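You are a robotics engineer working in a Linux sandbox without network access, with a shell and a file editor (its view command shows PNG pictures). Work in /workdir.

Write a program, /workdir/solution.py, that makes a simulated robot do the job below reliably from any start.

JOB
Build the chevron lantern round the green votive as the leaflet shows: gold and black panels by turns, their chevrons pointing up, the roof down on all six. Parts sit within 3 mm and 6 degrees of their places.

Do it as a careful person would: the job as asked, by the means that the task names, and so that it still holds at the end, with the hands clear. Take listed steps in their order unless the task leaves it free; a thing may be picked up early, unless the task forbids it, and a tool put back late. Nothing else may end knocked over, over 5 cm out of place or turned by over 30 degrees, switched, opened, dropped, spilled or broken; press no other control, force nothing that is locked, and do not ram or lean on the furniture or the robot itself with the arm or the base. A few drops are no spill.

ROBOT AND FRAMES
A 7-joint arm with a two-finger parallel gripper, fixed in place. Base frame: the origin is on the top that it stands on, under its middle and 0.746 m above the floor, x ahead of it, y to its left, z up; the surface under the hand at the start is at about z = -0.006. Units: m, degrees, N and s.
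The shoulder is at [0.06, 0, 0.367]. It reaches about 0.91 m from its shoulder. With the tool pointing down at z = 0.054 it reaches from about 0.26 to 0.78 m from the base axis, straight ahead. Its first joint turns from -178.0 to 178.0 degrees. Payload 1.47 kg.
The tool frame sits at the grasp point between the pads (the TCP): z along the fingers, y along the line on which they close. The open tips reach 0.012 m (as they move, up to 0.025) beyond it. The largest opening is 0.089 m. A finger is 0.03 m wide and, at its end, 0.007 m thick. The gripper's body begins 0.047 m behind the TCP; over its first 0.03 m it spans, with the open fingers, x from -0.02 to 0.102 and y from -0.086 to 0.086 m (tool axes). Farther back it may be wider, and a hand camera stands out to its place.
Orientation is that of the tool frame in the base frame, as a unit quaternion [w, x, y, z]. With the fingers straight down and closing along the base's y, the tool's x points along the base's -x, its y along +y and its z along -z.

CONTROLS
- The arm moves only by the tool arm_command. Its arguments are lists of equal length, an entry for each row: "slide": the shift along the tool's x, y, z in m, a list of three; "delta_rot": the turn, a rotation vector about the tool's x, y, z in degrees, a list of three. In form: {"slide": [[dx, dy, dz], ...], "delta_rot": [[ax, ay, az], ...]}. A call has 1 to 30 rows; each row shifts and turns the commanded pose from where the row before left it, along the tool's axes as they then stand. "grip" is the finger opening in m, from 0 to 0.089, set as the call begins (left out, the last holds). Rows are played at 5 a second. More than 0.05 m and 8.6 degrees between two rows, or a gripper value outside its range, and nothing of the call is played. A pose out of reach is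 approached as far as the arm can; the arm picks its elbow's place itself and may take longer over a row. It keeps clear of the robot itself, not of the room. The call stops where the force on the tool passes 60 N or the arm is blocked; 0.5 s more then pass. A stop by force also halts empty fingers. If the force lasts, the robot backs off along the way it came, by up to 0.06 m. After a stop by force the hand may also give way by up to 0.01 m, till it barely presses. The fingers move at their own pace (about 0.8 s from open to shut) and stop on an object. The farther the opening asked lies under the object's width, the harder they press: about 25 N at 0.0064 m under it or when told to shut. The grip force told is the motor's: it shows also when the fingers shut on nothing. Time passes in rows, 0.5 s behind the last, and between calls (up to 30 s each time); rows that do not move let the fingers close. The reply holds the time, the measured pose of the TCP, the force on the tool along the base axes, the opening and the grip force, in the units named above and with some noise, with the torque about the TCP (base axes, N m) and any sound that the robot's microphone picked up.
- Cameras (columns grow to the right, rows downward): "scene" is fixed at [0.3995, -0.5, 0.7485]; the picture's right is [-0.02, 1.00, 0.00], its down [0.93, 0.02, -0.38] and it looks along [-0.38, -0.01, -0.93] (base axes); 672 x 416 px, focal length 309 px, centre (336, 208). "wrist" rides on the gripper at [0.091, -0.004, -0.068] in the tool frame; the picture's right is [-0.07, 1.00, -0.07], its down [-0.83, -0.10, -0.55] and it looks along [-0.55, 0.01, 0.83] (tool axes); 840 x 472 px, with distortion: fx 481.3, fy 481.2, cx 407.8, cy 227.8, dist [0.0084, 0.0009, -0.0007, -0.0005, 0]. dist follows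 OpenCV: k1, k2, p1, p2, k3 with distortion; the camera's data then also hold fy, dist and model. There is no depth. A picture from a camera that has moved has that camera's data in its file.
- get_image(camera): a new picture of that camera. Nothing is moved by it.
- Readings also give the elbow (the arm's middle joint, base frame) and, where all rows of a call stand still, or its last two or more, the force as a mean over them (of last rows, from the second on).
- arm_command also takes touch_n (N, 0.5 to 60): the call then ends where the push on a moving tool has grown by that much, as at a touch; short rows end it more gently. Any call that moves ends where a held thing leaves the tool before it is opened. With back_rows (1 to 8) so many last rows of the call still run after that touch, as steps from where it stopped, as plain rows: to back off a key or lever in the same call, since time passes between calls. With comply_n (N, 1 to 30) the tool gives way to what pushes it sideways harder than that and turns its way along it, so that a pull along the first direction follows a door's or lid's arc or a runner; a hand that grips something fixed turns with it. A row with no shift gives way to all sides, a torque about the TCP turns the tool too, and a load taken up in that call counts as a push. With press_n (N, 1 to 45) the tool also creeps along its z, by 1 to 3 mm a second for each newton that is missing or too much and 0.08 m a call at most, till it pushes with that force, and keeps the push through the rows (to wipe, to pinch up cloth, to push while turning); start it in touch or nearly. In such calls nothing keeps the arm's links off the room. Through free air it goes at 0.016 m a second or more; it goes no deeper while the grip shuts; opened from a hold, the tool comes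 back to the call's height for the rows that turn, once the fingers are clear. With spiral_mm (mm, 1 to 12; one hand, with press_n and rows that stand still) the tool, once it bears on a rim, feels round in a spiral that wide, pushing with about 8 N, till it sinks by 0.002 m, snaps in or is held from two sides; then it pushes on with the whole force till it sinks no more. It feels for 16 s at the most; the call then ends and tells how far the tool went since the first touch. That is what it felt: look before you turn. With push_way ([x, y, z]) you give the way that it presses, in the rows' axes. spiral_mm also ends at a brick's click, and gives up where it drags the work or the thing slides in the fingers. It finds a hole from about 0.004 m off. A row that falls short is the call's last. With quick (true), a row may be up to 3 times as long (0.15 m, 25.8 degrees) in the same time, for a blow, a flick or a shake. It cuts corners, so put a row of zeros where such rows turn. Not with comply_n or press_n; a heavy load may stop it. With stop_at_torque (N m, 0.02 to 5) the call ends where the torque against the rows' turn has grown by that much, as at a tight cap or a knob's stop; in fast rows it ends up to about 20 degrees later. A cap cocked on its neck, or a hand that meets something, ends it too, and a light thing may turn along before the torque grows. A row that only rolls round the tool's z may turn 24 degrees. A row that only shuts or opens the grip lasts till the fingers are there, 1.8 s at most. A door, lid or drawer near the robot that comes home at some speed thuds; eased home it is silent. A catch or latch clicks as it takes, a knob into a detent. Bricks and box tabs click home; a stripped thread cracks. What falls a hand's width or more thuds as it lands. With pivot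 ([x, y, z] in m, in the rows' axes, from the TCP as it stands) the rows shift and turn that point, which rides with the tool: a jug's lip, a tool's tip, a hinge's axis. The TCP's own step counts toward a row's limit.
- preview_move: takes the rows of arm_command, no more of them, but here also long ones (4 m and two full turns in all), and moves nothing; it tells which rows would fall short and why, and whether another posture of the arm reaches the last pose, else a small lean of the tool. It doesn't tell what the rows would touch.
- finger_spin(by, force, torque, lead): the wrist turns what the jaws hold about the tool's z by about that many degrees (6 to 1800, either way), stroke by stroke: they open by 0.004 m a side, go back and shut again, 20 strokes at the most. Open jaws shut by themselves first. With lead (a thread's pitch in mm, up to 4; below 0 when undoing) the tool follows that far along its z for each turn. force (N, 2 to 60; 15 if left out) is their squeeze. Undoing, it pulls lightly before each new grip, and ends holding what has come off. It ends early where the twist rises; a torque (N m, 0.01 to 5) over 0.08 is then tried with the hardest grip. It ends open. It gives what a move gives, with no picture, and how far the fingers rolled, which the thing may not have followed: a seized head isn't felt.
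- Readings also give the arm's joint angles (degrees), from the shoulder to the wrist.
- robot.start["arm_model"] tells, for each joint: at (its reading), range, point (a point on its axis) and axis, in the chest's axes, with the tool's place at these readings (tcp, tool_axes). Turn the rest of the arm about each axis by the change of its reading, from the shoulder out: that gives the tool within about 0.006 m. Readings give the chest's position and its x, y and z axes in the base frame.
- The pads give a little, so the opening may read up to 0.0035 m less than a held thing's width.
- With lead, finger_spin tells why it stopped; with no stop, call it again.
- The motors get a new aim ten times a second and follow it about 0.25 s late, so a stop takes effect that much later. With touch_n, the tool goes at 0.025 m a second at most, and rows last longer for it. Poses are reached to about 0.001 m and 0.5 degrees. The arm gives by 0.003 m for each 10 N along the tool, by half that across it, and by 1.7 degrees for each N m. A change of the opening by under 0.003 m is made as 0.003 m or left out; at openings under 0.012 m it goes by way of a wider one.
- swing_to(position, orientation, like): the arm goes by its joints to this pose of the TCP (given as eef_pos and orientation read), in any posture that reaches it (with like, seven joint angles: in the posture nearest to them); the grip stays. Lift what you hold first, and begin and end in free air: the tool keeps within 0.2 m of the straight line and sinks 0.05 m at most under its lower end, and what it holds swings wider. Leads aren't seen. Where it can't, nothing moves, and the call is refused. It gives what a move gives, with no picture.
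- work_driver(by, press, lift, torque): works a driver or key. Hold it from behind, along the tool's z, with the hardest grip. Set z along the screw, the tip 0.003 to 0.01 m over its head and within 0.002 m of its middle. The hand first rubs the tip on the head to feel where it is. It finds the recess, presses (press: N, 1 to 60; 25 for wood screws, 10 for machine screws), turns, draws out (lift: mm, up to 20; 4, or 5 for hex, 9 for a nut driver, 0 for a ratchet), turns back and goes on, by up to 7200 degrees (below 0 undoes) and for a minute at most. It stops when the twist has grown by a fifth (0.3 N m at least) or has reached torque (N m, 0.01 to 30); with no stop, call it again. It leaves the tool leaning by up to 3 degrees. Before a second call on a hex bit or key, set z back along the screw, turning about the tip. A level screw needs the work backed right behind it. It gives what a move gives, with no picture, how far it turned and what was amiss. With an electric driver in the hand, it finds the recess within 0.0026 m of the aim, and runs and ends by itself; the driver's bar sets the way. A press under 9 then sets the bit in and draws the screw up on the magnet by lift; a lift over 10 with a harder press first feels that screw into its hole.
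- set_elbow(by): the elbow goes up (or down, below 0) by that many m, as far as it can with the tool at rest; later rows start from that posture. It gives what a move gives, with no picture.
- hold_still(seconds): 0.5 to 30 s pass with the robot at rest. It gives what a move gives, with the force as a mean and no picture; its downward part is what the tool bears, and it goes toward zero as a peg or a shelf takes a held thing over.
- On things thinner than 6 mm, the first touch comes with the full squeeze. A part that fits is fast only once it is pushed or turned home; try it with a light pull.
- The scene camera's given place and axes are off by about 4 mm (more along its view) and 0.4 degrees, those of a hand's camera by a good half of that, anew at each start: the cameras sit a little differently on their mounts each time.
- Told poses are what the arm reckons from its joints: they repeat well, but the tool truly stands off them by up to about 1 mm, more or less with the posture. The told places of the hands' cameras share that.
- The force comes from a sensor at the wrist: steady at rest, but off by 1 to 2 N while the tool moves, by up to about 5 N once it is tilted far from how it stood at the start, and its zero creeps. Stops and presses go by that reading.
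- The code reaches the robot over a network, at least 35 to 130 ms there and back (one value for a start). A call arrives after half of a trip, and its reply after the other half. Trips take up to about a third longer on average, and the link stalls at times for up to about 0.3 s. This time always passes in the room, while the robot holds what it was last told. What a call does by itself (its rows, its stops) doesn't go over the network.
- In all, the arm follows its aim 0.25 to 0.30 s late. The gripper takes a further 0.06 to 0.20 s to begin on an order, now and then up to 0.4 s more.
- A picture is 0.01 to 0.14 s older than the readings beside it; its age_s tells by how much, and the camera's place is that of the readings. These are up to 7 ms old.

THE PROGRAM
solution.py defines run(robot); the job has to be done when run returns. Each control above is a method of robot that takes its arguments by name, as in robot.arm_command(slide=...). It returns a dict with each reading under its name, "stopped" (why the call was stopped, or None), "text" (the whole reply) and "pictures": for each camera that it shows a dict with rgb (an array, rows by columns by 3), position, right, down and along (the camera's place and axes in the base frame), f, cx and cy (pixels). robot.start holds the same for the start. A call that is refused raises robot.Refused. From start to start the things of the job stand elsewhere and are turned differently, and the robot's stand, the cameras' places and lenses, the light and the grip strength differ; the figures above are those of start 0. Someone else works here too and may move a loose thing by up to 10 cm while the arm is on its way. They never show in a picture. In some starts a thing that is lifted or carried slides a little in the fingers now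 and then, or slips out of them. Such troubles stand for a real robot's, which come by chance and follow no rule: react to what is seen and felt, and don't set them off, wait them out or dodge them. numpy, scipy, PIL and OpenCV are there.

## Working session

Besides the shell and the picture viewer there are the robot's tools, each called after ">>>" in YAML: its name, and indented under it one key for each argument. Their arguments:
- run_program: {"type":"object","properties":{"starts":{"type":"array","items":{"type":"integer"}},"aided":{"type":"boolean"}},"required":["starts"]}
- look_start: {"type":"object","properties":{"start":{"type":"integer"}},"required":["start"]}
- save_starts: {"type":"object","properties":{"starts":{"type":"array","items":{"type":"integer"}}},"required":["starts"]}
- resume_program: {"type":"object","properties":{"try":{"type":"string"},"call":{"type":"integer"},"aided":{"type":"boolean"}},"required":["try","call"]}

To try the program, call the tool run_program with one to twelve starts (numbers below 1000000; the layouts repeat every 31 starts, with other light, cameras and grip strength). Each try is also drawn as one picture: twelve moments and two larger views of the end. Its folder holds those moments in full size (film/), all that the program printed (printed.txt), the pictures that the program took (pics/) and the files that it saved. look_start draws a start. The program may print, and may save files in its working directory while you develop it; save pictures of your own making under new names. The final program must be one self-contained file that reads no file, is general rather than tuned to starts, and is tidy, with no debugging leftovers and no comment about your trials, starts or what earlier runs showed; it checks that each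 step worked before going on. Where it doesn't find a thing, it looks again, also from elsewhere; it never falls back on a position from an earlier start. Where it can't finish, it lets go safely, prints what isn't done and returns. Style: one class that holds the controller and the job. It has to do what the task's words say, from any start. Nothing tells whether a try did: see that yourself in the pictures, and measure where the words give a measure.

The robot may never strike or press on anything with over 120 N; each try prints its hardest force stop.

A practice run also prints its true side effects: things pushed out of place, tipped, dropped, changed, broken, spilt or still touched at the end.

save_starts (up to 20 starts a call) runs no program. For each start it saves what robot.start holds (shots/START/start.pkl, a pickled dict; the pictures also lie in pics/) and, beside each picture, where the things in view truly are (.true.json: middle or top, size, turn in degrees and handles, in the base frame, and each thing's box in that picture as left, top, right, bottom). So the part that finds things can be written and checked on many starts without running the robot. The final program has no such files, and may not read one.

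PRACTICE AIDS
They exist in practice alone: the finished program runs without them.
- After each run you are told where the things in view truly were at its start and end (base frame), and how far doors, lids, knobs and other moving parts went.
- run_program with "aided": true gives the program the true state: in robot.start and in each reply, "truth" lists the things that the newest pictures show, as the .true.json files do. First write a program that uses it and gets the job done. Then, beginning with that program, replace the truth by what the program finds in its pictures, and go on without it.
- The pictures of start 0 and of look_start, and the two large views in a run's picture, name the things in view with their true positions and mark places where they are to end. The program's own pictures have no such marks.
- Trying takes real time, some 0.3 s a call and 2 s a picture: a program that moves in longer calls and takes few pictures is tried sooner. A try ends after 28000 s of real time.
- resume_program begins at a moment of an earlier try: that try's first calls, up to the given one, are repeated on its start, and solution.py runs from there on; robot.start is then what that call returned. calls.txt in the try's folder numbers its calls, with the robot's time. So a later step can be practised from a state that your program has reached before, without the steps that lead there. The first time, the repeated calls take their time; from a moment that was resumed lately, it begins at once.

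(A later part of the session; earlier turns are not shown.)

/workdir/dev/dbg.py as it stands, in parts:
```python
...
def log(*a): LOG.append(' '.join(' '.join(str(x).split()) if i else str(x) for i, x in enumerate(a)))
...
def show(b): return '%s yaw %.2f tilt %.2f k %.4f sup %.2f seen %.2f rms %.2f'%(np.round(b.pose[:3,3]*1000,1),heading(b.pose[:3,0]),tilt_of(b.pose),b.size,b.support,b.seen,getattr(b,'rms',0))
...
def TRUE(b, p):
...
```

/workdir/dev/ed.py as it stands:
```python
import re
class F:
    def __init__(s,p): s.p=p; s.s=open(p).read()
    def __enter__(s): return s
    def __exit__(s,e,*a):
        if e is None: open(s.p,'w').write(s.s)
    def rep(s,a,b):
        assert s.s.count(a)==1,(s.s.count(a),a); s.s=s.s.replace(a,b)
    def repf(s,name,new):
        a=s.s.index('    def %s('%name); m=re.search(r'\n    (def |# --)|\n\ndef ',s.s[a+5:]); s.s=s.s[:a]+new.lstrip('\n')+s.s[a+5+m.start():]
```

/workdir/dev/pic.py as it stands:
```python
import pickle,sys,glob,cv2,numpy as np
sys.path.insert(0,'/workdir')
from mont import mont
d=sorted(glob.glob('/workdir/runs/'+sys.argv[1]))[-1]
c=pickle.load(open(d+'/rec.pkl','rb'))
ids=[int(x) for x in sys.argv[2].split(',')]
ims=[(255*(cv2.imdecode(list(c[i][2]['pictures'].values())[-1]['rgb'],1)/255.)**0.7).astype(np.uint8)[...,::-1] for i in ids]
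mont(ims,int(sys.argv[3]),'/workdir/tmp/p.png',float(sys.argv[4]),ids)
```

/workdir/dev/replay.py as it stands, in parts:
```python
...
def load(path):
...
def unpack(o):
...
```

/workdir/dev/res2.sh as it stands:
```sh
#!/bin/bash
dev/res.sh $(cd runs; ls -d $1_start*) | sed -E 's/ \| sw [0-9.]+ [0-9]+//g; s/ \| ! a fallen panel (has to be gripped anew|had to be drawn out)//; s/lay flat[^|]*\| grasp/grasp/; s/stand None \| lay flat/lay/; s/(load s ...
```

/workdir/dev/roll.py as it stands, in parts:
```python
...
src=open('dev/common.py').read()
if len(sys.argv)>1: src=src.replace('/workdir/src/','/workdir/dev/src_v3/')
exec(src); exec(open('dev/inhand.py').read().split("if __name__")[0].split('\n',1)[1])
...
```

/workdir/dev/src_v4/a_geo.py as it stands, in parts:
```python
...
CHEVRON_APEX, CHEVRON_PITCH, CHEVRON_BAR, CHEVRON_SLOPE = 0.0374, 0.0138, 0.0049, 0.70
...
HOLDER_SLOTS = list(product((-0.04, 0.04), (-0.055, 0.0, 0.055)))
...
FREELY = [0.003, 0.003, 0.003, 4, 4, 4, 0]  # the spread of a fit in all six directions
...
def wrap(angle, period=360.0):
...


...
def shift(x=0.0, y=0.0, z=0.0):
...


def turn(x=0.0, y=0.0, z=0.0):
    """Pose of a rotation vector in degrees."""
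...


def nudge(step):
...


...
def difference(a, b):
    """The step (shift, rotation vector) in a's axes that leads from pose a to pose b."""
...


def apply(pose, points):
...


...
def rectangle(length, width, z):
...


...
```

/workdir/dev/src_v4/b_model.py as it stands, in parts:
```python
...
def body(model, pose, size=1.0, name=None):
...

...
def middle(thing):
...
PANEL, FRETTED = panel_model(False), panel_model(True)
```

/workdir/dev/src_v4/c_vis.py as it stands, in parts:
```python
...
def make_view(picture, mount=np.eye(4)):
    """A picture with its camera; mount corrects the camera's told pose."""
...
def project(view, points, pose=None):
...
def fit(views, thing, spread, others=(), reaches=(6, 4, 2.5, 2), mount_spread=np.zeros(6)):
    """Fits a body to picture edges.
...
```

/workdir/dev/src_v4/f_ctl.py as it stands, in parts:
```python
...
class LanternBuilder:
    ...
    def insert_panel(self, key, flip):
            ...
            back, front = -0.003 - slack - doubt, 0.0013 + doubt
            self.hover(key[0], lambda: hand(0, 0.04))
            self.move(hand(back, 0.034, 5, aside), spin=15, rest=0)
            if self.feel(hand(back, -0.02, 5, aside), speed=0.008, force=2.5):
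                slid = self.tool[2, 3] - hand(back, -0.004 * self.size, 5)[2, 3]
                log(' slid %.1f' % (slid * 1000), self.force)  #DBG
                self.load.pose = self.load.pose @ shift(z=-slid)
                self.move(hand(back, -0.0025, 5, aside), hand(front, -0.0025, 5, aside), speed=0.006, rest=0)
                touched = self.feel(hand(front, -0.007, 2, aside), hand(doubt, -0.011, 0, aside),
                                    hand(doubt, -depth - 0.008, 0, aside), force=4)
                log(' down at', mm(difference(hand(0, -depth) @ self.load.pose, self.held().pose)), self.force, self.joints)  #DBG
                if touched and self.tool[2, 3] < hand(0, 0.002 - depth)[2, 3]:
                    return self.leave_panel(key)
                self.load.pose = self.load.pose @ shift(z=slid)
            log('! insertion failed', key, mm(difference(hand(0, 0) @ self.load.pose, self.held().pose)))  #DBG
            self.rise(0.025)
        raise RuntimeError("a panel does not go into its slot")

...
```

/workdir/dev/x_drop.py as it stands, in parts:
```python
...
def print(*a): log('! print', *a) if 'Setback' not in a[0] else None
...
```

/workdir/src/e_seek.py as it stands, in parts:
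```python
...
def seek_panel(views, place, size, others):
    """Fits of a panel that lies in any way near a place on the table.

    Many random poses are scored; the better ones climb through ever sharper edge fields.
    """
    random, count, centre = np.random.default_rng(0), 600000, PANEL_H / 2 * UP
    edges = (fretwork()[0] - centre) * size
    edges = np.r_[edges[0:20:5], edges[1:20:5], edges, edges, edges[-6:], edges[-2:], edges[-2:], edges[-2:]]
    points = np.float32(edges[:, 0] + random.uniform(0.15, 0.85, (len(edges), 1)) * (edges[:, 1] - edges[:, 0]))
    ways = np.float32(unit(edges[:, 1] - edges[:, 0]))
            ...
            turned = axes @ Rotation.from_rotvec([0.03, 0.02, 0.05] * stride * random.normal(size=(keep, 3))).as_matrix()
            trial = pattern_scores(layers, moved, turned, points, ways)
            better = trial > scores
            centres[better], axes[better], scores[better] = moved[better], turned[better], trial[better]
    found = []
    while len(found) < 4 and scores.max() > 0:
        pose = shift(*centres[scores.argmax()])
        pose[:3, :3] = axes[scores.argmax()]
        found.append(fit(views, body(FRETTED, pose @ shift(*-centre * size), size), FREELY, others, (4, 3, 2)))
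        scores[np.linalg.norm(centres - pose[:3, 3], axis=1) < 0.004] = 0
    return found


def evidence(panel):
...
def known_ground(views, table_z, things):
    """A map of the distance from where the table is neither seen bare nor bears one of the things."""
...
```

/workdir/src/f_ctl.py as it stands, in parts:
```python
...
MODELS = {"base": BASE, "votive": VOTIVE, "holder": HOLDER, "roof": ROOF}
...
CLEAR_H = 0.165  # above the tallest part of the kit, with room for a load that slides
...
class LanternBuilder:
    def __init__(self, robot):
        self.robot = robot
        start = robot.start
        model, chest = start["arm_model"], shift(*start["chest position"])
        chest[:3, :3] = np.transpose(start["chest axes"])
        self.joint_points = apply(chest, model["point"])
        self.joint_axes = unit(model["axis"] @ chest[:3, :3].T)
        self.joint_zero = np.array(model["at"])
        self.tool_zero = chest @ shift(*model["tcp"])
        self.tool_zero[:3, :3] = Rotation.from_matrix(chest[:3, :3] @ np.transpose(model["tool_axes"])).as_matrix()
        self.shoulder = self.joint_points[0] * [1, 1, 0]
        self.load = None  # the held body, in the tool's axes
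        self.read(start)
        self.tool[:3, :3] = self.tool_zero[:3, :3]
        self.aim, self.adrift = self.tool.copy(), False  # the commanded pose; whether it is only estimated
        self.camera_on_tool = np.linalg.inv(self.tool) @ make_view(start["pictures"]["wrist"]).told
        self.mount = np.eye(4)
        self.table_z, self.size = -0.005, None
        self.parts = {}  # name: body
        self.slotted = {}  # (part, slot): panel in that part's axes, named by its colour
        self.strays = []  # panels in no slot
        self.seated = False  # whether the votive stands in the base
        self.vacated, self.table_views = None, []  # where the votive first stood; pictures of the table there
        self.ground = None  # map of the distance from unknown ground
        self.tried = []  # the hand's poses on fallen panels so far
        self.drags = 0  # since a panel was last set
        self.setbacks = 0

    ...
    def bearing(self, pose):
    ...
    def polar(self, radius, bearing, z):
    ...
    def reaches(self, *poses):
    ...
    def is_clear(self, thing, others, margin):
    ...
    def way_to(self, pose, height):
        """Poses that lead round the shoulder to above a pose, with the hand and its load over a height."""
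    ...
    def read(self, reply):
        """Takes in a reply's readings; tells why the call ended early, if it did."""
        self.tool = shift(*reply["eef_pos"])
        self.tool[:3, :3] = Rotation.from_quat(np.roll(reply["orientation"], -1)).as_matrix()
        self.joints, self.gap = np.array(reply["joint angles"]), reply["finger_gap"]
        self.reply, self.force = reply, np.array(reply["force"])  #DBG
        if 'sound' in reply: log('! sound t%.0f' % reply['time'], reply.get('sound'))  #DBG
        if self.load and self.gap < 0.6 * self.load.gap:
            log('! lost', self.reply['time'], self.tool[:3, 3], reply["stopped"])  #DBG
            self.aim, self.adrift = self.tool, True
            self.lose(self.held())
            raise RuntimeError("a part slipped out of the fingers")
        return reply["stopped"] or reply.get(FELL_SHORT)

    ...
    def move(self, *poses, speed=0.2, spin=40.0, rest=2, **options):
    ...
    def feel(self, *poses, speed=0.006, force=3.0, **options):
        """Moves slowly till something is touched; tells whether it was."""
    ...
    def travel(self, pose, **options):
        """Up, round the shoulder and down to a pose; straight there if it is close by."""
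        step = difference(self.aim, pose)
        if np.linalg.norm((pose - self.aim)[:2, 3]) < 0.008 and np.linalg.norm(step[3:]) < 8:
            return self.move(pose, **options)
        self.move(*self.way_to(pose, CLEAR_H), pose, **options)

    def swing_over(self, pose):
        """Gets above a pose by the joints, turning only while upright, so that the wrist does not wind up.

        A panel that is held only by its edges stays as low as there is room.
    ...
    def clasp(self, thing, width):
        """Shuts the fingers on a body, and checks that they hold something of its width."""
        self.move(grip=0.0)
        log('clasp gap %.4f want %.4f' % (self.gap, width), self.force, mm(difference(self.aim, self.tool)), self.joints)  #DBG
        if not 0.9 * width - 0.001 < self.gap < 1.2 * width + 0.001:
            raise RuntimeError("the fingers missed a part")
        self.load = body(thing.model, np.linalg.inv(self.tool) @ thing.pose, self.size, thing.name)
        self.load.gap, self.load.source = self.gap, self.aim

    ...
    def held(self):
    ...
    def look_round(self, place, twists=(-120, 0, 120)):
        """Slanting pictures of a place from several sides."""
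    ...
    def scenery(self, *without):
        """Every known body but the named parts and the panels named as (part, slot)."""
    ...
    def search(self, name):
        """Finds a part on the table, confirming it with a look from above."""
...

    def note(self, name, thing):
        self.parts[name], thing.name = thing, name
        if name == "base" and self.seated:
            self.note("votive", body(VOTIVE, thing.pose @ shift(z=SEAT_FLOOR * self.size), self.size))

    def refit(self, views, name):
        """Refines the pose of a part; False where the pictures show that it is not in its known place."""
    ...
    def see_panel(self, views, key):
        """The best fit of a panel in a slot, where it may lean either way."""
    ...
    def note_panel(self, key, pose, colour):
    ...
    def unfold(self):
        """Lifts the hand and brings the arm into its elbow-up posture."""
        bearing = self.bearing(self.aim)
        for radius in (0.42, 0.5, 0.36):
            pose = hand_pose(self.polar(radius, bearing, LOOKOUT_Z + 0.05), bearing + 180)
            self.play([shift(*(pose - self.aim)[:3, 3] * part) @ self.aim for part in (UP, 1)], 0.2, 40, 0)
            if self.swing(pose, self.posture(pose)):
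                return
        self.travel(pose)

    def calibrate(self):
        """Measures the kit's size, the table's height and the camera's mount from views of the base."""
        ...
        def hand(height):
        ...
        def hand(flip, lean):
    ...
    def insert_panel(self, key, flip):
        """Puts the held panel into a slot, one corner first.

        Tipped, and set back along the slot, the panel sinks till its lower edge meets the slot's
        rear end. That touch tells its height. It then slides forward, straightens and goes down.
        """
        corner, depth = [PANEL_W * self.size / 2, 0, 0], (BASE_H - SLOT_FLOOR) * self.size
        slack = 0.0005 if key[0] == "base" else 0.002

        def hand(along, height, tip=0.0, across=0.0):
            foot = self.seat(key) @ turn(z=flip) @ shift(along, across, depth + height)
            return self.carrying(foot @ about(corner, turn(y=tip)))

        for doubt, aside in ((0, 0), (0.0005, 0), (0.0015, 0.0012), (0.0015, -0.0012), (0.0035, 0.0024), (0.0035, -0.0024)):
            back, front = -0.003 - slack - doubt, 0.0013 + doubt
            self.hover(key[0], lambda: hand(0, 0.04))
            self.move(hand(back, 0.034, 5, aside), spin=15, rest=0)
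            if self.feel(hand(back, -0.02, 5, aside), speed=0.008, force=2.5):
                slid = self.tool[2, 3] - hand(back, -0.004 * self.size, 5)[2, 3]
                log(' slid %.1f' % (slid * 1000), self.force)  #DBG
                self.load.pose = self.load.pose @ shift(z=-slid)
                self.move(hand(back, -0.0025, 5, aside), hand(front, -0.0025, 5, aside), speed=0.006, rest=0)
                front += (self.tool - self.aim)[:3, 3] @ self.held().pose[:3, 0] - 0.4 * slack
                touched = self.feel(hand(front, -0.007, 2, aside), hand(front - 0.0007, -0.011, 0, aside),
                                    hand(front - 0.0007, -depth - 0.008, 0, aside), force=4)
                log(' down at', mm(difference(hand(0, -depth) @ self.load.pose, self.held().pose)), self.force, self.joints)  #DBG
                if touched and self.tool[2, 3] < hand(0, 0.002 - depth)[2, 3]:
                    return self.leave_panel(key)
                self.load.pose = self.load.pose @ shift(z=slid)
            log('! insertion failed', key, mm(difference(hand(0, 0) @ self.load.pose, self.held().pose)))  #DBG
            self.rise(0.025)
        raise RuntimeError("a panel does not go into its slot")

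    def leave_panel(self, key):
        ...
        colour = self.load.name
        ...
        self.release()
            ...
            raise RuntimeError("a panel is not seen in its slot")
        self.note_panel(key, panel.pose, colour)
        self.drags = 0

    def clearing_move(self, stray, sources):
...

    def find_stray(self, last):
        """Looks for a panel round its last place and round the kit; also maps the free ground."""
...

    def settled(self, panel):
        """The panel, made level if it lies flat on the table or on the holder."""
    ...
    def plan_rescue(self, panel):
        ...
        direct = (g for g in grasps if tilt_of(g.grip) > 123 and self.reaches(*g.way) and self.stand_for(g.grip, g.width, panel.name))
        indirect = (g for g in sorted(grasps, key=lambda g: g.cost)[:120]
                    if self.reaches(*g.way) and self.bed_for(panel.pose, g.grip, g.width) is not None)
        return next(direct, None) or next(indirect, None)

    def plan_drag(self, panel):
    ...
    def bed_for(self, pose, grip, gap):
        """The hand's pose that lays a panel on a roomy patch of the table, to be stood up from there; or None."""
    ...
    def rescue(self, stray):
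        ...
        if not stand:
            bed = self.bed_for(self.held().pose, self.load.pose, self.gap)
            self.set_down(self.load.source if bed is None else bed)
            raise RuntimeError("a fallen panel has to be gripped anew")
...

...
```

```bash
cd /workdir && ls runs/026_start1 runs/026_start1/film | head -40; python3 - <<'E'
import pickle,glob,numpy as np
for d in sorted(glob.glob('runs/*'))[-75:]:
    try: c=pickle.load(open(d+'/rec.pkl','rb'))
    except Exception as e: continue
    J=np.array([o['joint angles'] for _,_,o in c if isinstance(o,dict) and 'joint angles' in o])[3:]
    print(d[5:], np.abs(J[:,2]).max().round(), np.percentile(np.abs(J[:,2]),90).round(), end=' | ')
E
```

```text
runs/026_start1:
calls.txt
film
film.png
log.txt
pics
printed.txt
rec.pkl
solution.py

runs/026_start1/film:
00_0s.png
01_27s.png
02_65s.png
03_94s.png
04_127s.png
05_186s.png
06_236s.png
07_337s.png
08_428s.png
09_528s.png
10_726s.png
11_789s.png
014_start18 29.0 14.0 | 014_start5 28.0 25.0 | 014_start8 31.0 22.0 | 015_start10 40.0 21.0 | 015_start18 29.0 12.0 | 015_start5 23.0 11.0 | 015_start8 30.0 18.0 | 016_start1 20.0 14.0 | 016_start10 41.0 23.0 | 016_start16 73.0 41.0 | 016_start17 51.0 33.0 | 016_start18 28.0 15.0 | 016_start19 30.0 16.0 | 016_start4 32.0 24.0 | 016_start8 31.0 22.0 | 017_start11 65.0 43.0 | 017_start12 42.0 34.0 | 017_start13 19.0 8.0 | 017_start14 33.0 30.0 | 017_start15 18.0 16.0 | 017_start2 21.0 12.0 | 017_start20 120.0 108.0 | 017_start21 20.0 14.0 | 017_start3 19.0 12.0 | 017_start6 56.0 20.0 | 017_start7 121.0 45.0 | 017_start9 39.0 29.0 | 018_start12 38.0 33.0 | 018_start13 20.0 18.0 | 018_start20 21.0 21.0 | 019_start22 59.0 44.0 | 019_start23 29.0 21.0 | 019_start24 51.0 40.0 | 019_start25 30.0 25.0 | 019_start26 70.0 40.0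 | 019_start27 127.0 68.0 | 020_start22 100.0 69.0 | 020_start23 126.0 46.0 | 020_start25 67.0 64.0 | 020_start26 164.0 59.0 | 021_start0 6.0 4.0 | 022_start22 28.0 16.0 | 022_start24 43.0 15.0 | 022_start25 46.0 18.0 | 022_start26 75.0 24.0 | 022_start27 36.0 21.0 | 022_start28 153.0 127.0 | 023_start22 38.0 19.0 | 023_start24 59.0 25.0 | 023_start26 40.0 18.0 | 023_start28 51.0 17.0 | 023_start29 46.0 17.0 | 023_start30 105.0 18.0 | 024_start20 45.0 17.0 | 024_start22 41.0 19.0 | 024_start24 40.0 25.0 | 024_start26 38.0 14.0 | 024_start28 144.0 19.0 | 024_start30 92.0 29.0 | 025_start0 100.0 23.0 | 025_start1 176.0 31.0 | 025_start15 70.0 12.0 | 025_start17 118.0 65.0 | 025_start19 97.0 16.0 | 025_start23 102.0 18.0 | 025_start8 142.0 116.0 | 025_start9 40.0 24.0 | 026_start1 44.0 13.0 | 026_start15 98.0 11.0 | 026_start17 115.0 47.0 | 026_start21 38.0 17.0 | 026_start23 36.0 8.0 | 026_start3 48.0 16.0 | 026_start4 29.0 10.0 | 026_start7 136.0 32.0 | 
```

```bash
cd /workdir && for r in 026_start15 026_start23 025_start15 025_start23; do echo == $r; grep -nE "^stand|slid|down at|insertion failed" runs/$r/log.txt | cut -c1-130 | grep -A8 "stand ('holder" | head -24; done
```

```text
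== 026_start15
319:stand ('holder', 3, 'lean 38 twist 70')
356:stand None
394:stand None
432:stand ('holder', 3, 'lean 38 twist 70')
440: slid 1.2 [-0.6 -0.6 0.3]
441: down at [ 0.87 0. 14.65 -0.1 3.66 -0.36] [-0.3 -0.2 -0.5] [ 33.4 72.6 -3.6 50.4 -29.2 84.5 -49.5]
442:! insertion failed ('holder', 3) [ 0.94 0.01 0.17 -0.1 3.66 -0.36]
447: slid 1.6 [-0.2 0. 0. ]
448: down at [ 0.87 0.02 14.6 -0.05 3.41 -0.23] [-0.6 -0.4 0.1] [ 33.3 73.7 -3.7 48.3 -28.6 85.8 -49.5]
449:! insertion failed ('holder', 3) [ 0.96 0.02 0.51 -0.05 3.41 -0.23]
454: slid 1.0 [-0.2 0.1 -0.1]
455: down at [ 1.25 1.12 15.38 -0.37 4.27 -0.21] [-3.1 -0.2 1.3] [ 34.7 76.7 -6.8 43.4 -25.9 88.3 -51.9]
--
514:stand ('holder', 3, 'lean 37 twist 70')
522: slid 1.2 [-0.5 -0.1 0.1]
523: down at [-0.41 -0.19 -0.79 0.09 -0.09 -0.05] [-1.2 -0.4 0.5] [ 33. 70.9 -3.4 55.6 -29. 79.3 -44.7]
540: slid -0.9 [-0.8 -0.1 0. ]
541: down at [-0.49 0.34 0.28 -0.11 -0.12 -0.04] [-0.8 -0.5 0.2] [ 11.6 13.2 -0.6 146.9 0.6 20. 25.3]
558: slid 14.6 [-0.7 0. -0.1]
559: down at [-0.19 0.31 -0.03 0.02 -0.07 -0.01] [-0.8 0.1 0. ] [ 6. 20.3 10.6 131.6 -7.7 28.7 -82.7]
576: slid 15.8 [-0.7 0.1 0.1]
577: down at [-0.72 0.39 -0.06 -0.11 -0. -0.03] [-0.8 -0.1 -0.1] [ 15.6 6.6 1.9 151.9 -0.9 21.9 -87.1]
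== 026_start23
181:stand ('holder', 3, 'lean 46 twist 47')
189: slid 1.3 [0.6 1. 1.4]
190: down at [ 1.16 0.75 13.75 -0.2 4.3 -0.17] [-0.1 3.6 3.9] [ -6.3 29.5 -0.9 131.8 -21.9 62.6 -16.2]
191:! insertion failed ('holder', 3) [ 1.26 0.76 0.75 -0.2 4.3 -0.17]
196: slid 1.4 [0.7 0.9 1.4]
197: down at [ 0.18 0.43 -0.91 -0. 0.17 0.09] [0.3 1. 1.5] [ -3.9 30.9 -1.9 133.1 -23.9 59.1 -10.6]
214: slid 10.5 [0.1 0.6 0.1]
215: down at [-0.65 0.54 0.06 0.21 0.11 0.15] [ 0. 1.2 -0.1] [-39.2 29. 2. 118.9 -1.5 32.3 85.3]
261:stand ('holder', 3, 'lean 45 twist 47')
269: slid 1.2 [0.4 0.6 1.3]
270: down at [ 0.24 0.14 -1. 0.14 -0.08 0.09] [0.2 0.7 1.3] [ -4.8 22.8 -0.6 135.8 -24. 63.9 -10.6]
287: slid -0.0 [ 0.2 0.2 -0.7]
288: down at [-0.39 -0.46 -0.15 0.09 0.14 0.13] [-0.1 0.5 -0.2] [-44.1 19.3 5.4 138.5 -4.8 22.6 86.5]
305: slid 5.8 [-0.1 0.4 -0.6]
306: down at [-0.88 -0.13 -0.22 -0.18 0.2 -0.15] [-0.7 0.7 -0.6] [-41. 29. 0.2 119. -5.1 35.8 -34.7]
323: slid 22.2 [-0.1 0.3 -0.2]
324: down at [-0.56 -0.39 0.06 -0.06 -0.23 0.11] [0.1 0.6 0.2] [-36.2 28.3 1.9 115.6 5.2 45.1 23.4]
== 025_start15
216:stand ('holder', 3, 'lean 38 twist 70')
223: slid 1.5 [0.2 0. 0.8]
224: down at [ 0.97 0.22 14.97 0.09 4.22 0.36] [-1.8 0.9 0.8] [ 32.6 70.7 -2.6 50. -28.9 86.4 -50.7]
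225:! insertion failed ('holder', 3) [1.08 0.21 0.84 0.09 4.22 0.36]
230: slid 1.4 [0. 0.2 0.6]
231: down at [ 1.16 0.04 15.21 -0.02 4.01 -0.15] [-1.7 0.6 1. ] [ 32.4 70.7 -2.7 49.9 -28.6 86.5 -50.4]
232:! insertion failed ('holder', 3) [ 1.26 0.04 0.96 -0.02 4.01 -0.15]
237: slid 1.7 [ 0.3 -0.2 1. ]
238: down at [ 1.27 0.94 1.35 -0.07 0.34 -0.24] [-0.4 0.1 0.5] [ 33.3 67.7 -3.3 57.9 -29.9 80. -45.2]
--
354:stand ('holder', 4, 'lean 45 twist 74')
361: slid 1.8 [-0.6 -0.1 0.3]
362: down at [ 0.56 -0.16 14.42 0.05 4.55 -0.28] [-0.8 -0.2 -0.5] [ 29.2 65.1 -2.6 59.5 -33.3 85. -50.5]
363:! insertion failed ('holder', 4) [ 0.7 -0.17 0.53 0.05 4.55 -0.28]
368: slid 1.7 [-0.2 0. 0.3]
369: down at [ 0.93 -0.67 14.56 -0.18 4.06 -0.54] [-2.2 -0.1 0.7] [ 29.6 64.6 -3. 59.8 -33.4 85.3 -49.7]
370:! insertion failed ('holder', 4) [ 1.05 -0.66 0.59 -0.18 4.06 -0.54]
375: slid 1.7 [-0.5 -0.2 0. ]
376: down at [ 1.7 0.94 15.48 -0.1 4.62 0.13] [-2. 0.6 0.9] [ 29.6 65.1 -2.8 58.8 -33.6 85.9 -50.6]
--
431:stand ('holder', 4, 'lean 45 twist 74')
438: slid 1.4 [-0.2 -0.3 0.3]
439: down at [ 0.69 -0.16 14.24 -0.04 4.1 -0.17] [-2.4 0.4 -0.7] [ 29.2 68.6 -2.3 58.6 -34.4 83.1 -48.1]
440:! insertion failed ('holder', 4) [ 0.8 -0.16 -0. -0.04 4.1 -0.17]
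== 025_start23
189:stand ('holder', 1, 'lean 50 twist -115')
232:stand ('holder', 3, 'lean 50 twist 50')
239: slid 1.3 [0.4 0.8 1.7]
240: down at [ 0.87 0.16 13.77 0.02 4.69 -0.16] [0. 3. 3.] [ -4.4 24.3 -1.5 134.2 -23.2 69.4 -17.7]
241:! insertion failed ('holder', 3) [ 0.98 0.16 0.78 0.02 4.69 -0.16]
246: slid 4.0 [0.4 0.6 1.3]
247: down at [ 0.26 -0.2 -1.07 0.07 0.1 0.23] [0.3 0.7 1.3] [ -2.5 24.8 -1.3 136.4 -25.3 66.1 -11.2]
264: slid -0.5 [-0.5 0.4 -0.1]
265: down at [ 0.24 0.27 0.05 -0.03 -0.12 -0.17] [-0.2 0.5 -0.1] [-42.5 19.2 3.9 138.8 -2.7 22.2 84.7]
282: slid -0.6 [ 0. 0.7 -0.5]
```

```bash
cd /workdir && sed -n 432,447p runs/026_start15/log.txt | cut -c1-170; cat dev/calls.py | head -30; cat dev/replay.py
```

```text
stand ('holder', 3, 'lean 38 twist 70')
  swing over at 0.04 5
  swing over at 0.04 5
  swing over at 0.04 4
#521 wrist
  look t916 aim err [-0.23 0.04 0.47 -0.17 0.1 0.16] [ 32.6 60.6 -3. 64.7 -29.5 78.2 -46.7]
  load [631.9 180.6 54.9] yaw -1.85 tilt 3.83 k 1.0432 sup 0.96 seen 0.39 rms 0.56 [-0.36 1.63 -0.41 3.7 0.71 -0.57]
  refit holder [671.5 121.3 -6.7] yaw 178.84 tilt 0.00 k 1.0432 sup 0.85 seen 0.64 rms 0.42 moved [ 0.97 -0.28 -0.35 0. 0. 0.12]
 slid 1.2 [-0.6 -0.6 0.3]
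 down at [ 0.87 0. 14.65 -0.1 3.66 -0.36] [-0.3 -0.2 -0.5] [ 33.4 72.6 -3.6 50.4 -29.2 84.5 -49.5]
! insertion failed ('holder', 3) [ 0.94 0.01 0.17 -0.1 3.66 -0.36]
#529 wrist
  look t933 aim err [-0.01 0.12 0.17 0.16 -0.01 -0.21] [ 34.6 63.1 -4.2 61.6 -30.9 81.2 -46.4]
  load [630.9 179.2 55.2] yaw -0.06 tilt 0.11 k 1.0432 sup 0.98 seen 0.39 rms 0.52 [ 0.01 -0.25 0.14 -0.13 -0.28 1.03]
  refit holder [671.6 121.5 -7. ] yaw 178.87 tilt 0.00 k 1.0432 sup 0.88 seen 0.61 rms 0.37 moved [-0.12 -0.22 -0.35 0. 0. 0.03]
 slid 1.6 [-0.2 0. 0. ]
import pickle,sys,glob
d=sorted(glob.glob('/workdir/runs/'+sys.argv[1]))[-1]
c=pickle.load(open(d+'/rec.pkl','rb'))
for i,(n,k,o) in list(enumerate(c))[int(sys.argv[2]):int(sys.argv[3])]:
    if n=='get_image': print(i,n); continue
    print(i,n,{a:(b if a!='slide' else len(b)) if a not in('position','like') else [round(x,2) for x in b] for a,b in k.items() if a not in('delta_rot','orientation')}, o if isinstance(o,str) else (o['time'],o['eef_pos'],o['joint angles'],o['force'],o['finger_gap']) if 'eef_pos' in o else '', (o['text'][:int(sys.argv[4])] if len(sys.argv)>4 and not isinstance(o,str) else ''))
# python3 dev/replay.py SOLUTION RUN METHOD : replays a run and pickles the builder's state at each call of METHOD
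import sys, pickle, importlib.util, cv2, numpy as np, copy
from types import SimpleNamespace
def load(path):
    spec = importlib.util.spec_from_file_location('S', path); S = importlib.util.module_from_spec(spec); spec.loader.exec_module(S); return S
NAMES = ['BASE','ROOF','VOTIVE','HOLDER','PANEL','FRETTED']
def dump(S, obj, f):
    class P(pickle.Pickler):
        def persistent_id(s, o):
            for n in NAMES:
                if o is getattr(S, n): return n
    P(open(f, 'wb')).dump(obj)
def undump(S, f):
    class U(pickle.Unpickler):
        def persistent_load(s, n): return getattr(S, n)
    st, args = U(open(f, 'rb')).load()
    b = S.LanternBuilder.__new__(S.LanternBuilder); b.__dict__.update(st); return b, args
def unpack(o):
    o = dict(o); o['pictures'] = {k: {**v, 'rgb': cv2.imdecode(v['rgb'], 1)} for k, v in o.get('pictures', {}).items()}; return o
class Fake:
    class Refused(Exception): pass
    def __init__(s, calls): s.all = calls; s.i = 0; s.start = unpack(calls[0][2]); s.calls = calls[:1]
    def __getattr__(s, n):
        def f(**kw):
            s.i += 1
            name, k, o = s.all[s.i]; s.calls = s.all[:s.i + 1]
            assert name == n, (s.i, name, n)
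            if isinstance(o, str): raise s.Refused(o)
            return unpack(o)
        return f
if __name__ == '__main__':
    S = load(sys.argv[1]); run = sys.argv[2]
    r = Fake(pickle.load(open(f'runs/{run}/rec.pkl', 'rb')))
    for m in sys.argv[3:]:
        def mk(m, orig):
            def w(b, *a):
                dump(S, ({k: v for k, v in vars(b).items() if k not in ('robot', 'reply', 'table_views')}, a), f'tmp/st/{run}_{m}_{r.i:03d}.pkl')
                return orig(b, *a)
            return w
        setattr(S.LanternBuilder, m, mk(m, getattr(S.LanternBuilder, m)))
    S.LanternBuilder(r).build()
```

```bash
cd /workdir && python3 - <<'E'
import pickle
c=pickle.load(open('runs/026_start15/rec.pkl','rb'))
for i in (521,529):
    for t in c[i][2]['truth']:
        if 'holder' in t['name'] or ('chevron panel' in t['name'] and t['foot_top_z'][0]>0.03): print(i,{k:v for k,v in t.items() if k not in('box','pixels')})
E
python3 dev/calls.py 026_start15 522 529 100; python3 dev/pic.py 026_start15 529 1 1.3
```

```text
521 {'name': 'gold chevron panel', 'centre': [0.632, 0.176, 0.111], 'size': [0.05, 0.003, 0.115], 'yaw': -1.0, 'tilt': 4, 'foot_top_z': [0.054, 0.169]}
521 {'name': 'panel holder', 'centre': [0.671, 0.121, 0.004], 'size': [0.156, 0.156, 0.023], 'yaw': 179.0, 'tilt': 0, 'foot_top_z': [-0.007, 0.016]}
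521 {'name': 'pump holder', 'centre': [0.857, -0.073, 0.022], 'size': [0.117, 0.059, 0.059], 'yaw': 141.0, 'tilt': 0, 'foot_top_z': [-0.007, 0.052]}
529 {'name': 'gold chevron panel', 'centre': [0.631, 0.179, 0.112], 'size': [0.05, 0.003, 0.115], 'yaw': 0.0, 'tilt': 0, 'foot_top_z': [0.055, 0.169]}
529 {'name': 'panel holder', 'centre': [0.671, 0.121, 0.004], 'size': [0.156, 0.156, 0.023], 'yaw': 179.0, 'tilt': 0, 'foot_top_z': [-0.007, 0.016]}
529 {'name': 'pump holder', 'centre': [0.857, -0.073, 0.022], 'size': [0.117, 0.059, 0.059], 'yaw': 141.0, 'tilt': 0, 'foot_top_z': [-0.007, 0.052]}
522 arm_command {'slide': 2} (919.9, [0.6297, 0.2039, 0.0986], [33.5, 67.5, -3.2, 53.7, -29.0, 86.9, -51.3], [-0.2, -0.1, -0.6], 0.05) time: 919.9
eef_pos: [0.6297, 0.2039, 0.0986]
orientation: [0.22, 0.65, 0.672, -0.277]
force: [-0.2,
523 arm_command {'slide': 30, 'touch_n': 2.5} (925.7, [0.6299, 0.2037, 0.0614], [33.3, 72.6, -3.3, 50.4, -28.9, 85.3, -50.5], [-0.6, -0.6, 0.3], 0.05) time: 925.7
eef_pos: [0.6299, 0.2037, 0.0614]
orientation: [0.221, 0.65, 0.672, -0.278]
force: [-0.6
524 arm_command {'slide': 8} (927.8, [0.6358, 0.2043, 0.063], [33.2, 74.4, -3.5, 47.0, -28.8, 86.7, -51.4], [-0.6, -0.7, -0.1], 0.05) time: 927.8
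eef_pos: [0.6358, 0.2043, 0.063]
orientation: [0.221, 0.65, 0.672, -0.277]
force: [-0.6,
525 arm_command {'slide': 23, 'touch_n': 4} (929.2, [0.6347, 0.2042, 0.0624], [33.4, 72.6, -3.6, 50.4, -29.2, 84.5, -49.5], [-0.3, -0.2, -0.5], 0.05) time: 929.2
eef_pos: [0.6347, 0.2042, 0.0624]
orientation: [0.229, 0.655, 0.668, -0.27]
force: [-0.3
526 arm_command {'slide': 4} (930.6, [0.635, 0.2041, 0.087], [33.6, 68.9, -3.6, 53.3, -29.5, 85.0, -50.2], [-0.2, -0.1, -0.8], 0.05) time: 930.6
eef_pos: [0.635, 0.2041, 0.087]
orientation: [0.23, 0.652, 0.67, -0.269]
force: [-0.2, -
527 swing_to {'position': [0.64, 0.2, 0.09], 'like': [33.6, 68.9, -3.6, 53.3, -29.5, 85.0, -50.2]} (931.5, [0.6352, 0.204, 0.0869], [33.3, 69.0, -3.4, 52.9, -29.3, 85.2, -50.7], [-0.4, -0.3, -1.0], 0.05) time: 931.5
eef_pos: [0.6352, 0.204, 0.0869]
orientation: [0.226, 0.652, 0.673, -0.268]
force: [-0.4
528 arm_command {'slide': 3} (932.6, [0.6306, 0.204, 0.1026], [34.6, 63.1, -4.2, 61.6, -30.9, 81.2, -46.4], [-0.5, -0.1, -0.8], 0.05) time: 932.6
eef_pos: [0.6306, 0.204, 0.1026]
orientation: [0.25, 0.66, 0.663, -0.25]
force: [-0.5, -
```

View /workdir/tmp/p.png

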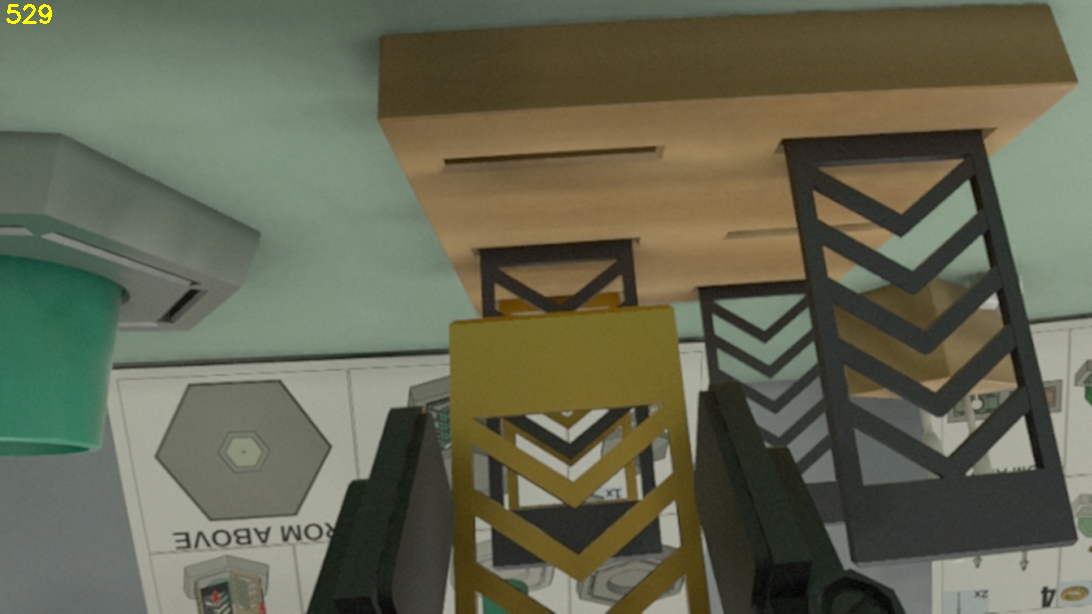

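```bash
cd /workdir && python3 - <<'E'
import json,glob,numpy as np
for f in sorted(glob.glob('shots/*/**/*scene*.true.json',recursive=True))[:14]:
    T=json.load(open(f)); T=T if isinstance(T,list) else T.get('things')
    h=[t for t in T if t['name']=='panel holder']
    P=[t for t in T if 'chevron panel' in t['name']]
    if not h or len(P)<6: continue
    h=h[0]; a=np.radians(h['yaw']); R=np.array([[np.cos(a),np.sin(a)],[-np.sin(a),np.cos(a)]])
    d=np.array([R@(np.array(p['centre'][:2])-h['centre'][:2]) for p in P])*1000; k=h['size'][0]/0.1498
    print('%.3f'%k, (np.abs(d[:,0]).mean()/k).round(1), (np.sort(np.abs(d[:,1]))[2:].mean()/k).round(1), d.mean(0).round(1))
E
python3 - <<'E'
import sys; sys.path.insert(0,'/workdir'); sys.path.insert(0,'/workdir/dev')
import pickle,numpy as np,cv2, solution as S, replay
c=pickle.load(open('/workdir/runs/026_start15/rec.pkl','rb'))
import re
L=open('/workdir/runs/026_start15/log.txt').read()
m=[l for l in L.split('\n') if l.startswith('calib')][0]; print(m)
mt=np.array(m[m.rindex('[')+1:-1].split(),float)/[1000,1000,1000,1,1,1]
v=S.make_view(replay.unpack(c[529][2])['pictures']['wrist'],S.nudge(mt))
k=1.0432; H=S.shift(.6716,.1215,-.007)@S.turn(z=178.87)
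img=cv2.resize(np.uint8(replay.unpack(c[529][2])['pictures']['wrist']['rgb'])[90:150,320:530],None,fx=6,fy=6,interpolation=cv2.INTER_CUBIC)
p=S.apply(H,(S.rectangle(0.048,0.0028,S.HOLDER_H)+[*S.HOLDER_SLOTS[3],0])*k)
q=(S.project(v,p)-[320,90]+0.5)*6
cv2.polylines(img,[np.int32(q)],True,(255,0,0),1)
cv2.imwrite('/workdir/tmp/p.png',img[...,::-1])
E
```

```text
1.075 39.6 55.1 [0.3 2.7]
1.081 40.0 55.1 [-0.3  2.6]
1.055 39.8 55.0 [0. 2.]
0.935 39.9 55.2 [-0.4  2.1]
1.035 40.2 55.2 [-0.4  2. ]
1.041 40.2 55.0 [0.1 2.8]
0.928 40.2 54.6 [0.1 1.8]
0.948 39.8 57.3 [ 0.1 -1. ]
1.001 39.7 54.7 [-0.6  2.1]
0.941 39.9 54.8 [0.4 2.4]
calib [448.3 120.4 -6.1] yaw 45.43 tilt 0.00 k 1.0432 sup 0.95 seen 0.99 rms 0.27 [-0.7 -1.55 -0.22 -0.28 -0.1 -0.02]
```

View /workdir/tmp/p.png

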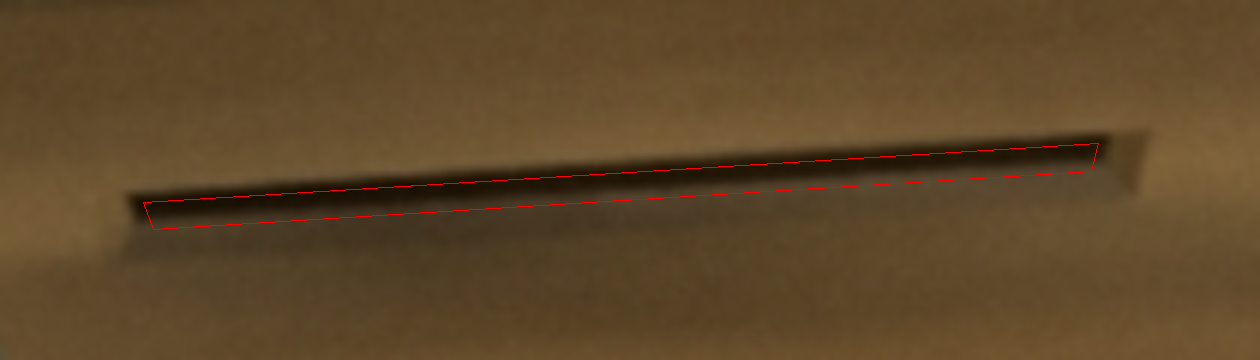

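```bash
cd /workdir && cp -r src dev/src_v5 && python3 - <<'E'
import sys; sys.path.insert(0,'dev')
from ed import F
with F('src/f_ctl.py') as f:
    f.rep('''        slack = 0.0005 if key[0] == "base" else 0.002
''','''        setback, push = (0.0035, 4) if key[0] == "base" else (0.005, 8)  # the holder's slots have no lead-in
''')
    f.rep('back, front = -0.003 - slack - doubt, 0.0013 + doubt','back, front = -setback - doubt, 0.0013 + doubt')
    f.rep('''                front += (self.tool - self.aim)[:3, 3] @ self.held().pose[:3, 0] - 0.4 * slack
                touched = self.feel(hand(front, -0.007, 2, aside), hand(front - 0.0007, -0.011, 0, aside),
                                    hand(front - 0.0007, -depth - 0.008, 0, aside), force=4)
''','''                touched = self.feel(hand(front, -0.007, 2, aside), hand(doubt, -0.011, 0, aside),
                                    hand(doubt, -depth - 0.008, 0, aside), force=push)
''')
    f.rep('''    def note(self, name, thing):
''','''    def note(self, name, thing):
        """Records a part, turned as nearly as it was before, so that its slots keep their numbers."""
        if name in self.parts and thing.model.period:
            yaw = difference(self.parts[name].pose, thing.pose)[5]
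            thing.pose = thing.pose @ turn(z=wrap(yaw, thing.model.period) - yaw)
''')
    f.rep('''            return self.move(pose, **options)
        self.move(*self.way_to(pose, CLEAR_H), pose, **options)
''','''            return self.move(pose, **options)
        if not self.load and abs(self.joints[2]) > 75:  # the elbow has wandered aside
            log('! elbow aside', self.joints)  #DBG
            self.unfold()
        self.move(*self.way_to(pose, CLEAR_H), pose, **options)
''')
    f.rep('''                return
        self.travel(pose)
''','''                return
        self.move(*self.way_to(pose, CLEAR_H), pose)
''')
    f.rep('if self.load and self.gap < 0.6 * self.load.gap:','if self.load and self.gap < self.load.least_gap:')
    f.rep('''        self.move(grip=0.0)
        log('clasp''','''        shut = max(0.0, 0.9 * width - 0.007)
        self.move(grip=shut)
        log('clasp''')
    f.rep('self.load.gap, self.load.source = self.gap, self.aim','self.load.least_gap, self.load.source = 0.6 * self.gap + 0.4 * shut, self.aim')
    f.repf('find_stray','''
    def sightings(self, views, place, guesses):
        """Fits of a loose panel near a place, the best first."""
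        def plausible(panel):
            standing = (middle(o) for o in others if o.name not in MODELS)
            return (self.is_clear(panel, [self.parts["votive"]], -0.006)
                    and all(np.linalg.norm(middle(panel) - known) > 0.022 for known in standing))

        def refined(poses):
            poses = [pose @ shift(z=i * CHEVRON_PITCH * self.size) for pose in poses for i in (0, -0.5, 0.5, -1, 1)]
            return list(filter(plausible, (fit(views, body(FRETTED, pose, self.size), FREELY, others) for pose in poses)))

        others = self.scenery()
        found = refined(guesses)
        if max(map(evidence, found), default=0) < 0.8:
            found += refined(seek_panel(views, np.r_[place[:2], self.table_z], self.size, others))
        found.sort(key=evidence, reverse=True)
        log('  seek', [('%.2f %.2f' % (q.support, q.seen)) for q in found[:4]])  #DBG
        return found

    def find_stray(self, last):
        """Looks for a panel round its last place and round the kit; also maps the free ground."""
        for place in (middle(last), middle(self.parts["holder"]), middle(self.parts["base"])):
            views = self.look_round(place)
            for name in ("holder", "base", "roof"):
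                if name not in self.parts or not self.refit(views, name):
                    self.search(name)
            for key, known in self.slotted.items():
                self.note_panel(key, self.see_panel(views, key).pose, known.name)
            found = self.sightings(views, place, [last.pose])
            if not found or evidence(found[0]) < PANEL.enough:
                continue
            views += self.look_round(middle(found[0]), (-60, 60))
            for panel in self.sightings(views, middle(found[0]), [p.pose for p in found[:4]])[:1]:
                log('stray', show(panel), 'middle', middle(panel).round(3), 'roll %.0f' % np.degrees(np.arcsin(panel.pose[2, 0])), TRUE(self, panel))  #DBG
                if evidence(panel) > 0.62:
                    self.table_views = self.table_views or self.look_round(self.polar(0.48, self.bearing(self.vacated), 0))
                    self.ground = known_ground(views + self.table_views, self.table_z, [panel, *self.scenery()])
                    return self.settled(panel)
        return None
''')
    f.rep('''        indirect = (g for g in sorted(grasps, key=lambda g: g.cost)[:120]
                    if self.reaches(*g.way) and self.bed_for(panel.pose, g.grip, g.width) is not None)
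        return next(direct, None) or next(indirect, None)
''','''        indirect = (g for g in sorted(grasps, key=lambda g: g.cost)[:120] if self.regrips < 3
                    and self.reaches(*g.way) and self.bed_for(panel.pose, g.grip, g.width) is not None)
        return next(direct, None) or next(indirect, None)
''')
    f.rep('''        self.drags = 0  # since a panel was last set
''','''        self.drags = self.regrips = 0  # since a panel was last set
''')
    f.rep('''        self.note_panel(key, panel.pose, colour)
        self.drags = 0
''','''        self.note_panel(key, panel.pose, colour)
        self.drags = self.regrips = 0
''')
    f.rep('''            bed = self.bed_for(self.held().pose, self.load.pose, self.gap)
''','''            self.regrips += 1
            bed = self.bed_for(self.held().pose, self.load.pose, self.gap)
''')
with F('src/e_seek.py') as f:
    f.rep('"""Fits of a panel that lies','"""Likely poses of a panel that lies')
    f.rep('FREELY, others, (4, 3, 2)))','FREELY, others, (4, 3, 2)).pose)')
E
./mk.sh && dev/res2.sh 026 | grep -A14 start4 | cut -c1-220 | head -24
```

```text
== 026_start4
38 ! not there base
80 ! practice drop 2
101 stray tilt 89 sup 0.94 [ 0.466 -0.149 0.015] roll 0
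107 grasp edge lean 20 twist 25 then 110
127 load sup 0.99 | lay 1 -90 [ 0.32 -0.37 -0.01] lean 19
161 stray tilt 90 sup 0.96 [ 0.317 -0.37 -0.007] roll 0 | grasp edge lean 0 twist -90 then 90
179 load sup 0.97 | lay 1 -90 [ 0.32 -0.37 -0.01] lean 0
207 stray tilt 90 sup 0.97 [ 0.317 -0.37 -0.007] roll -0 | grasp edge lean 0 twist 90 then 90
229 load sup 0.99 | lay 1 -90 [ 0.32 -0.37 -0.01] lean 0
257 stray tilt 90 sup 0.96 [ 0.317 -0.37 -0.007] roll 1 | grasp edge lean 5 twist 87 then 95
279 load sup 0.98 | lay 1 -90 [ 0.32 -0.37 -0.01] lean 5
307 stray tilt 90 sup 0.95 [ 0.317 -0.371 -0.007] roll 1 | grasp edge lean 5 twist -86 then 85
325 load sup 0.98 | lay 1 -90 [ 0.32 -0.37 -0.01] lean 5
353 stray tilt 90 sup 0.96 [ 0.317 -0.37 -0.007] roll -1 | grasp edge lean 5 twist -93 then 95
```

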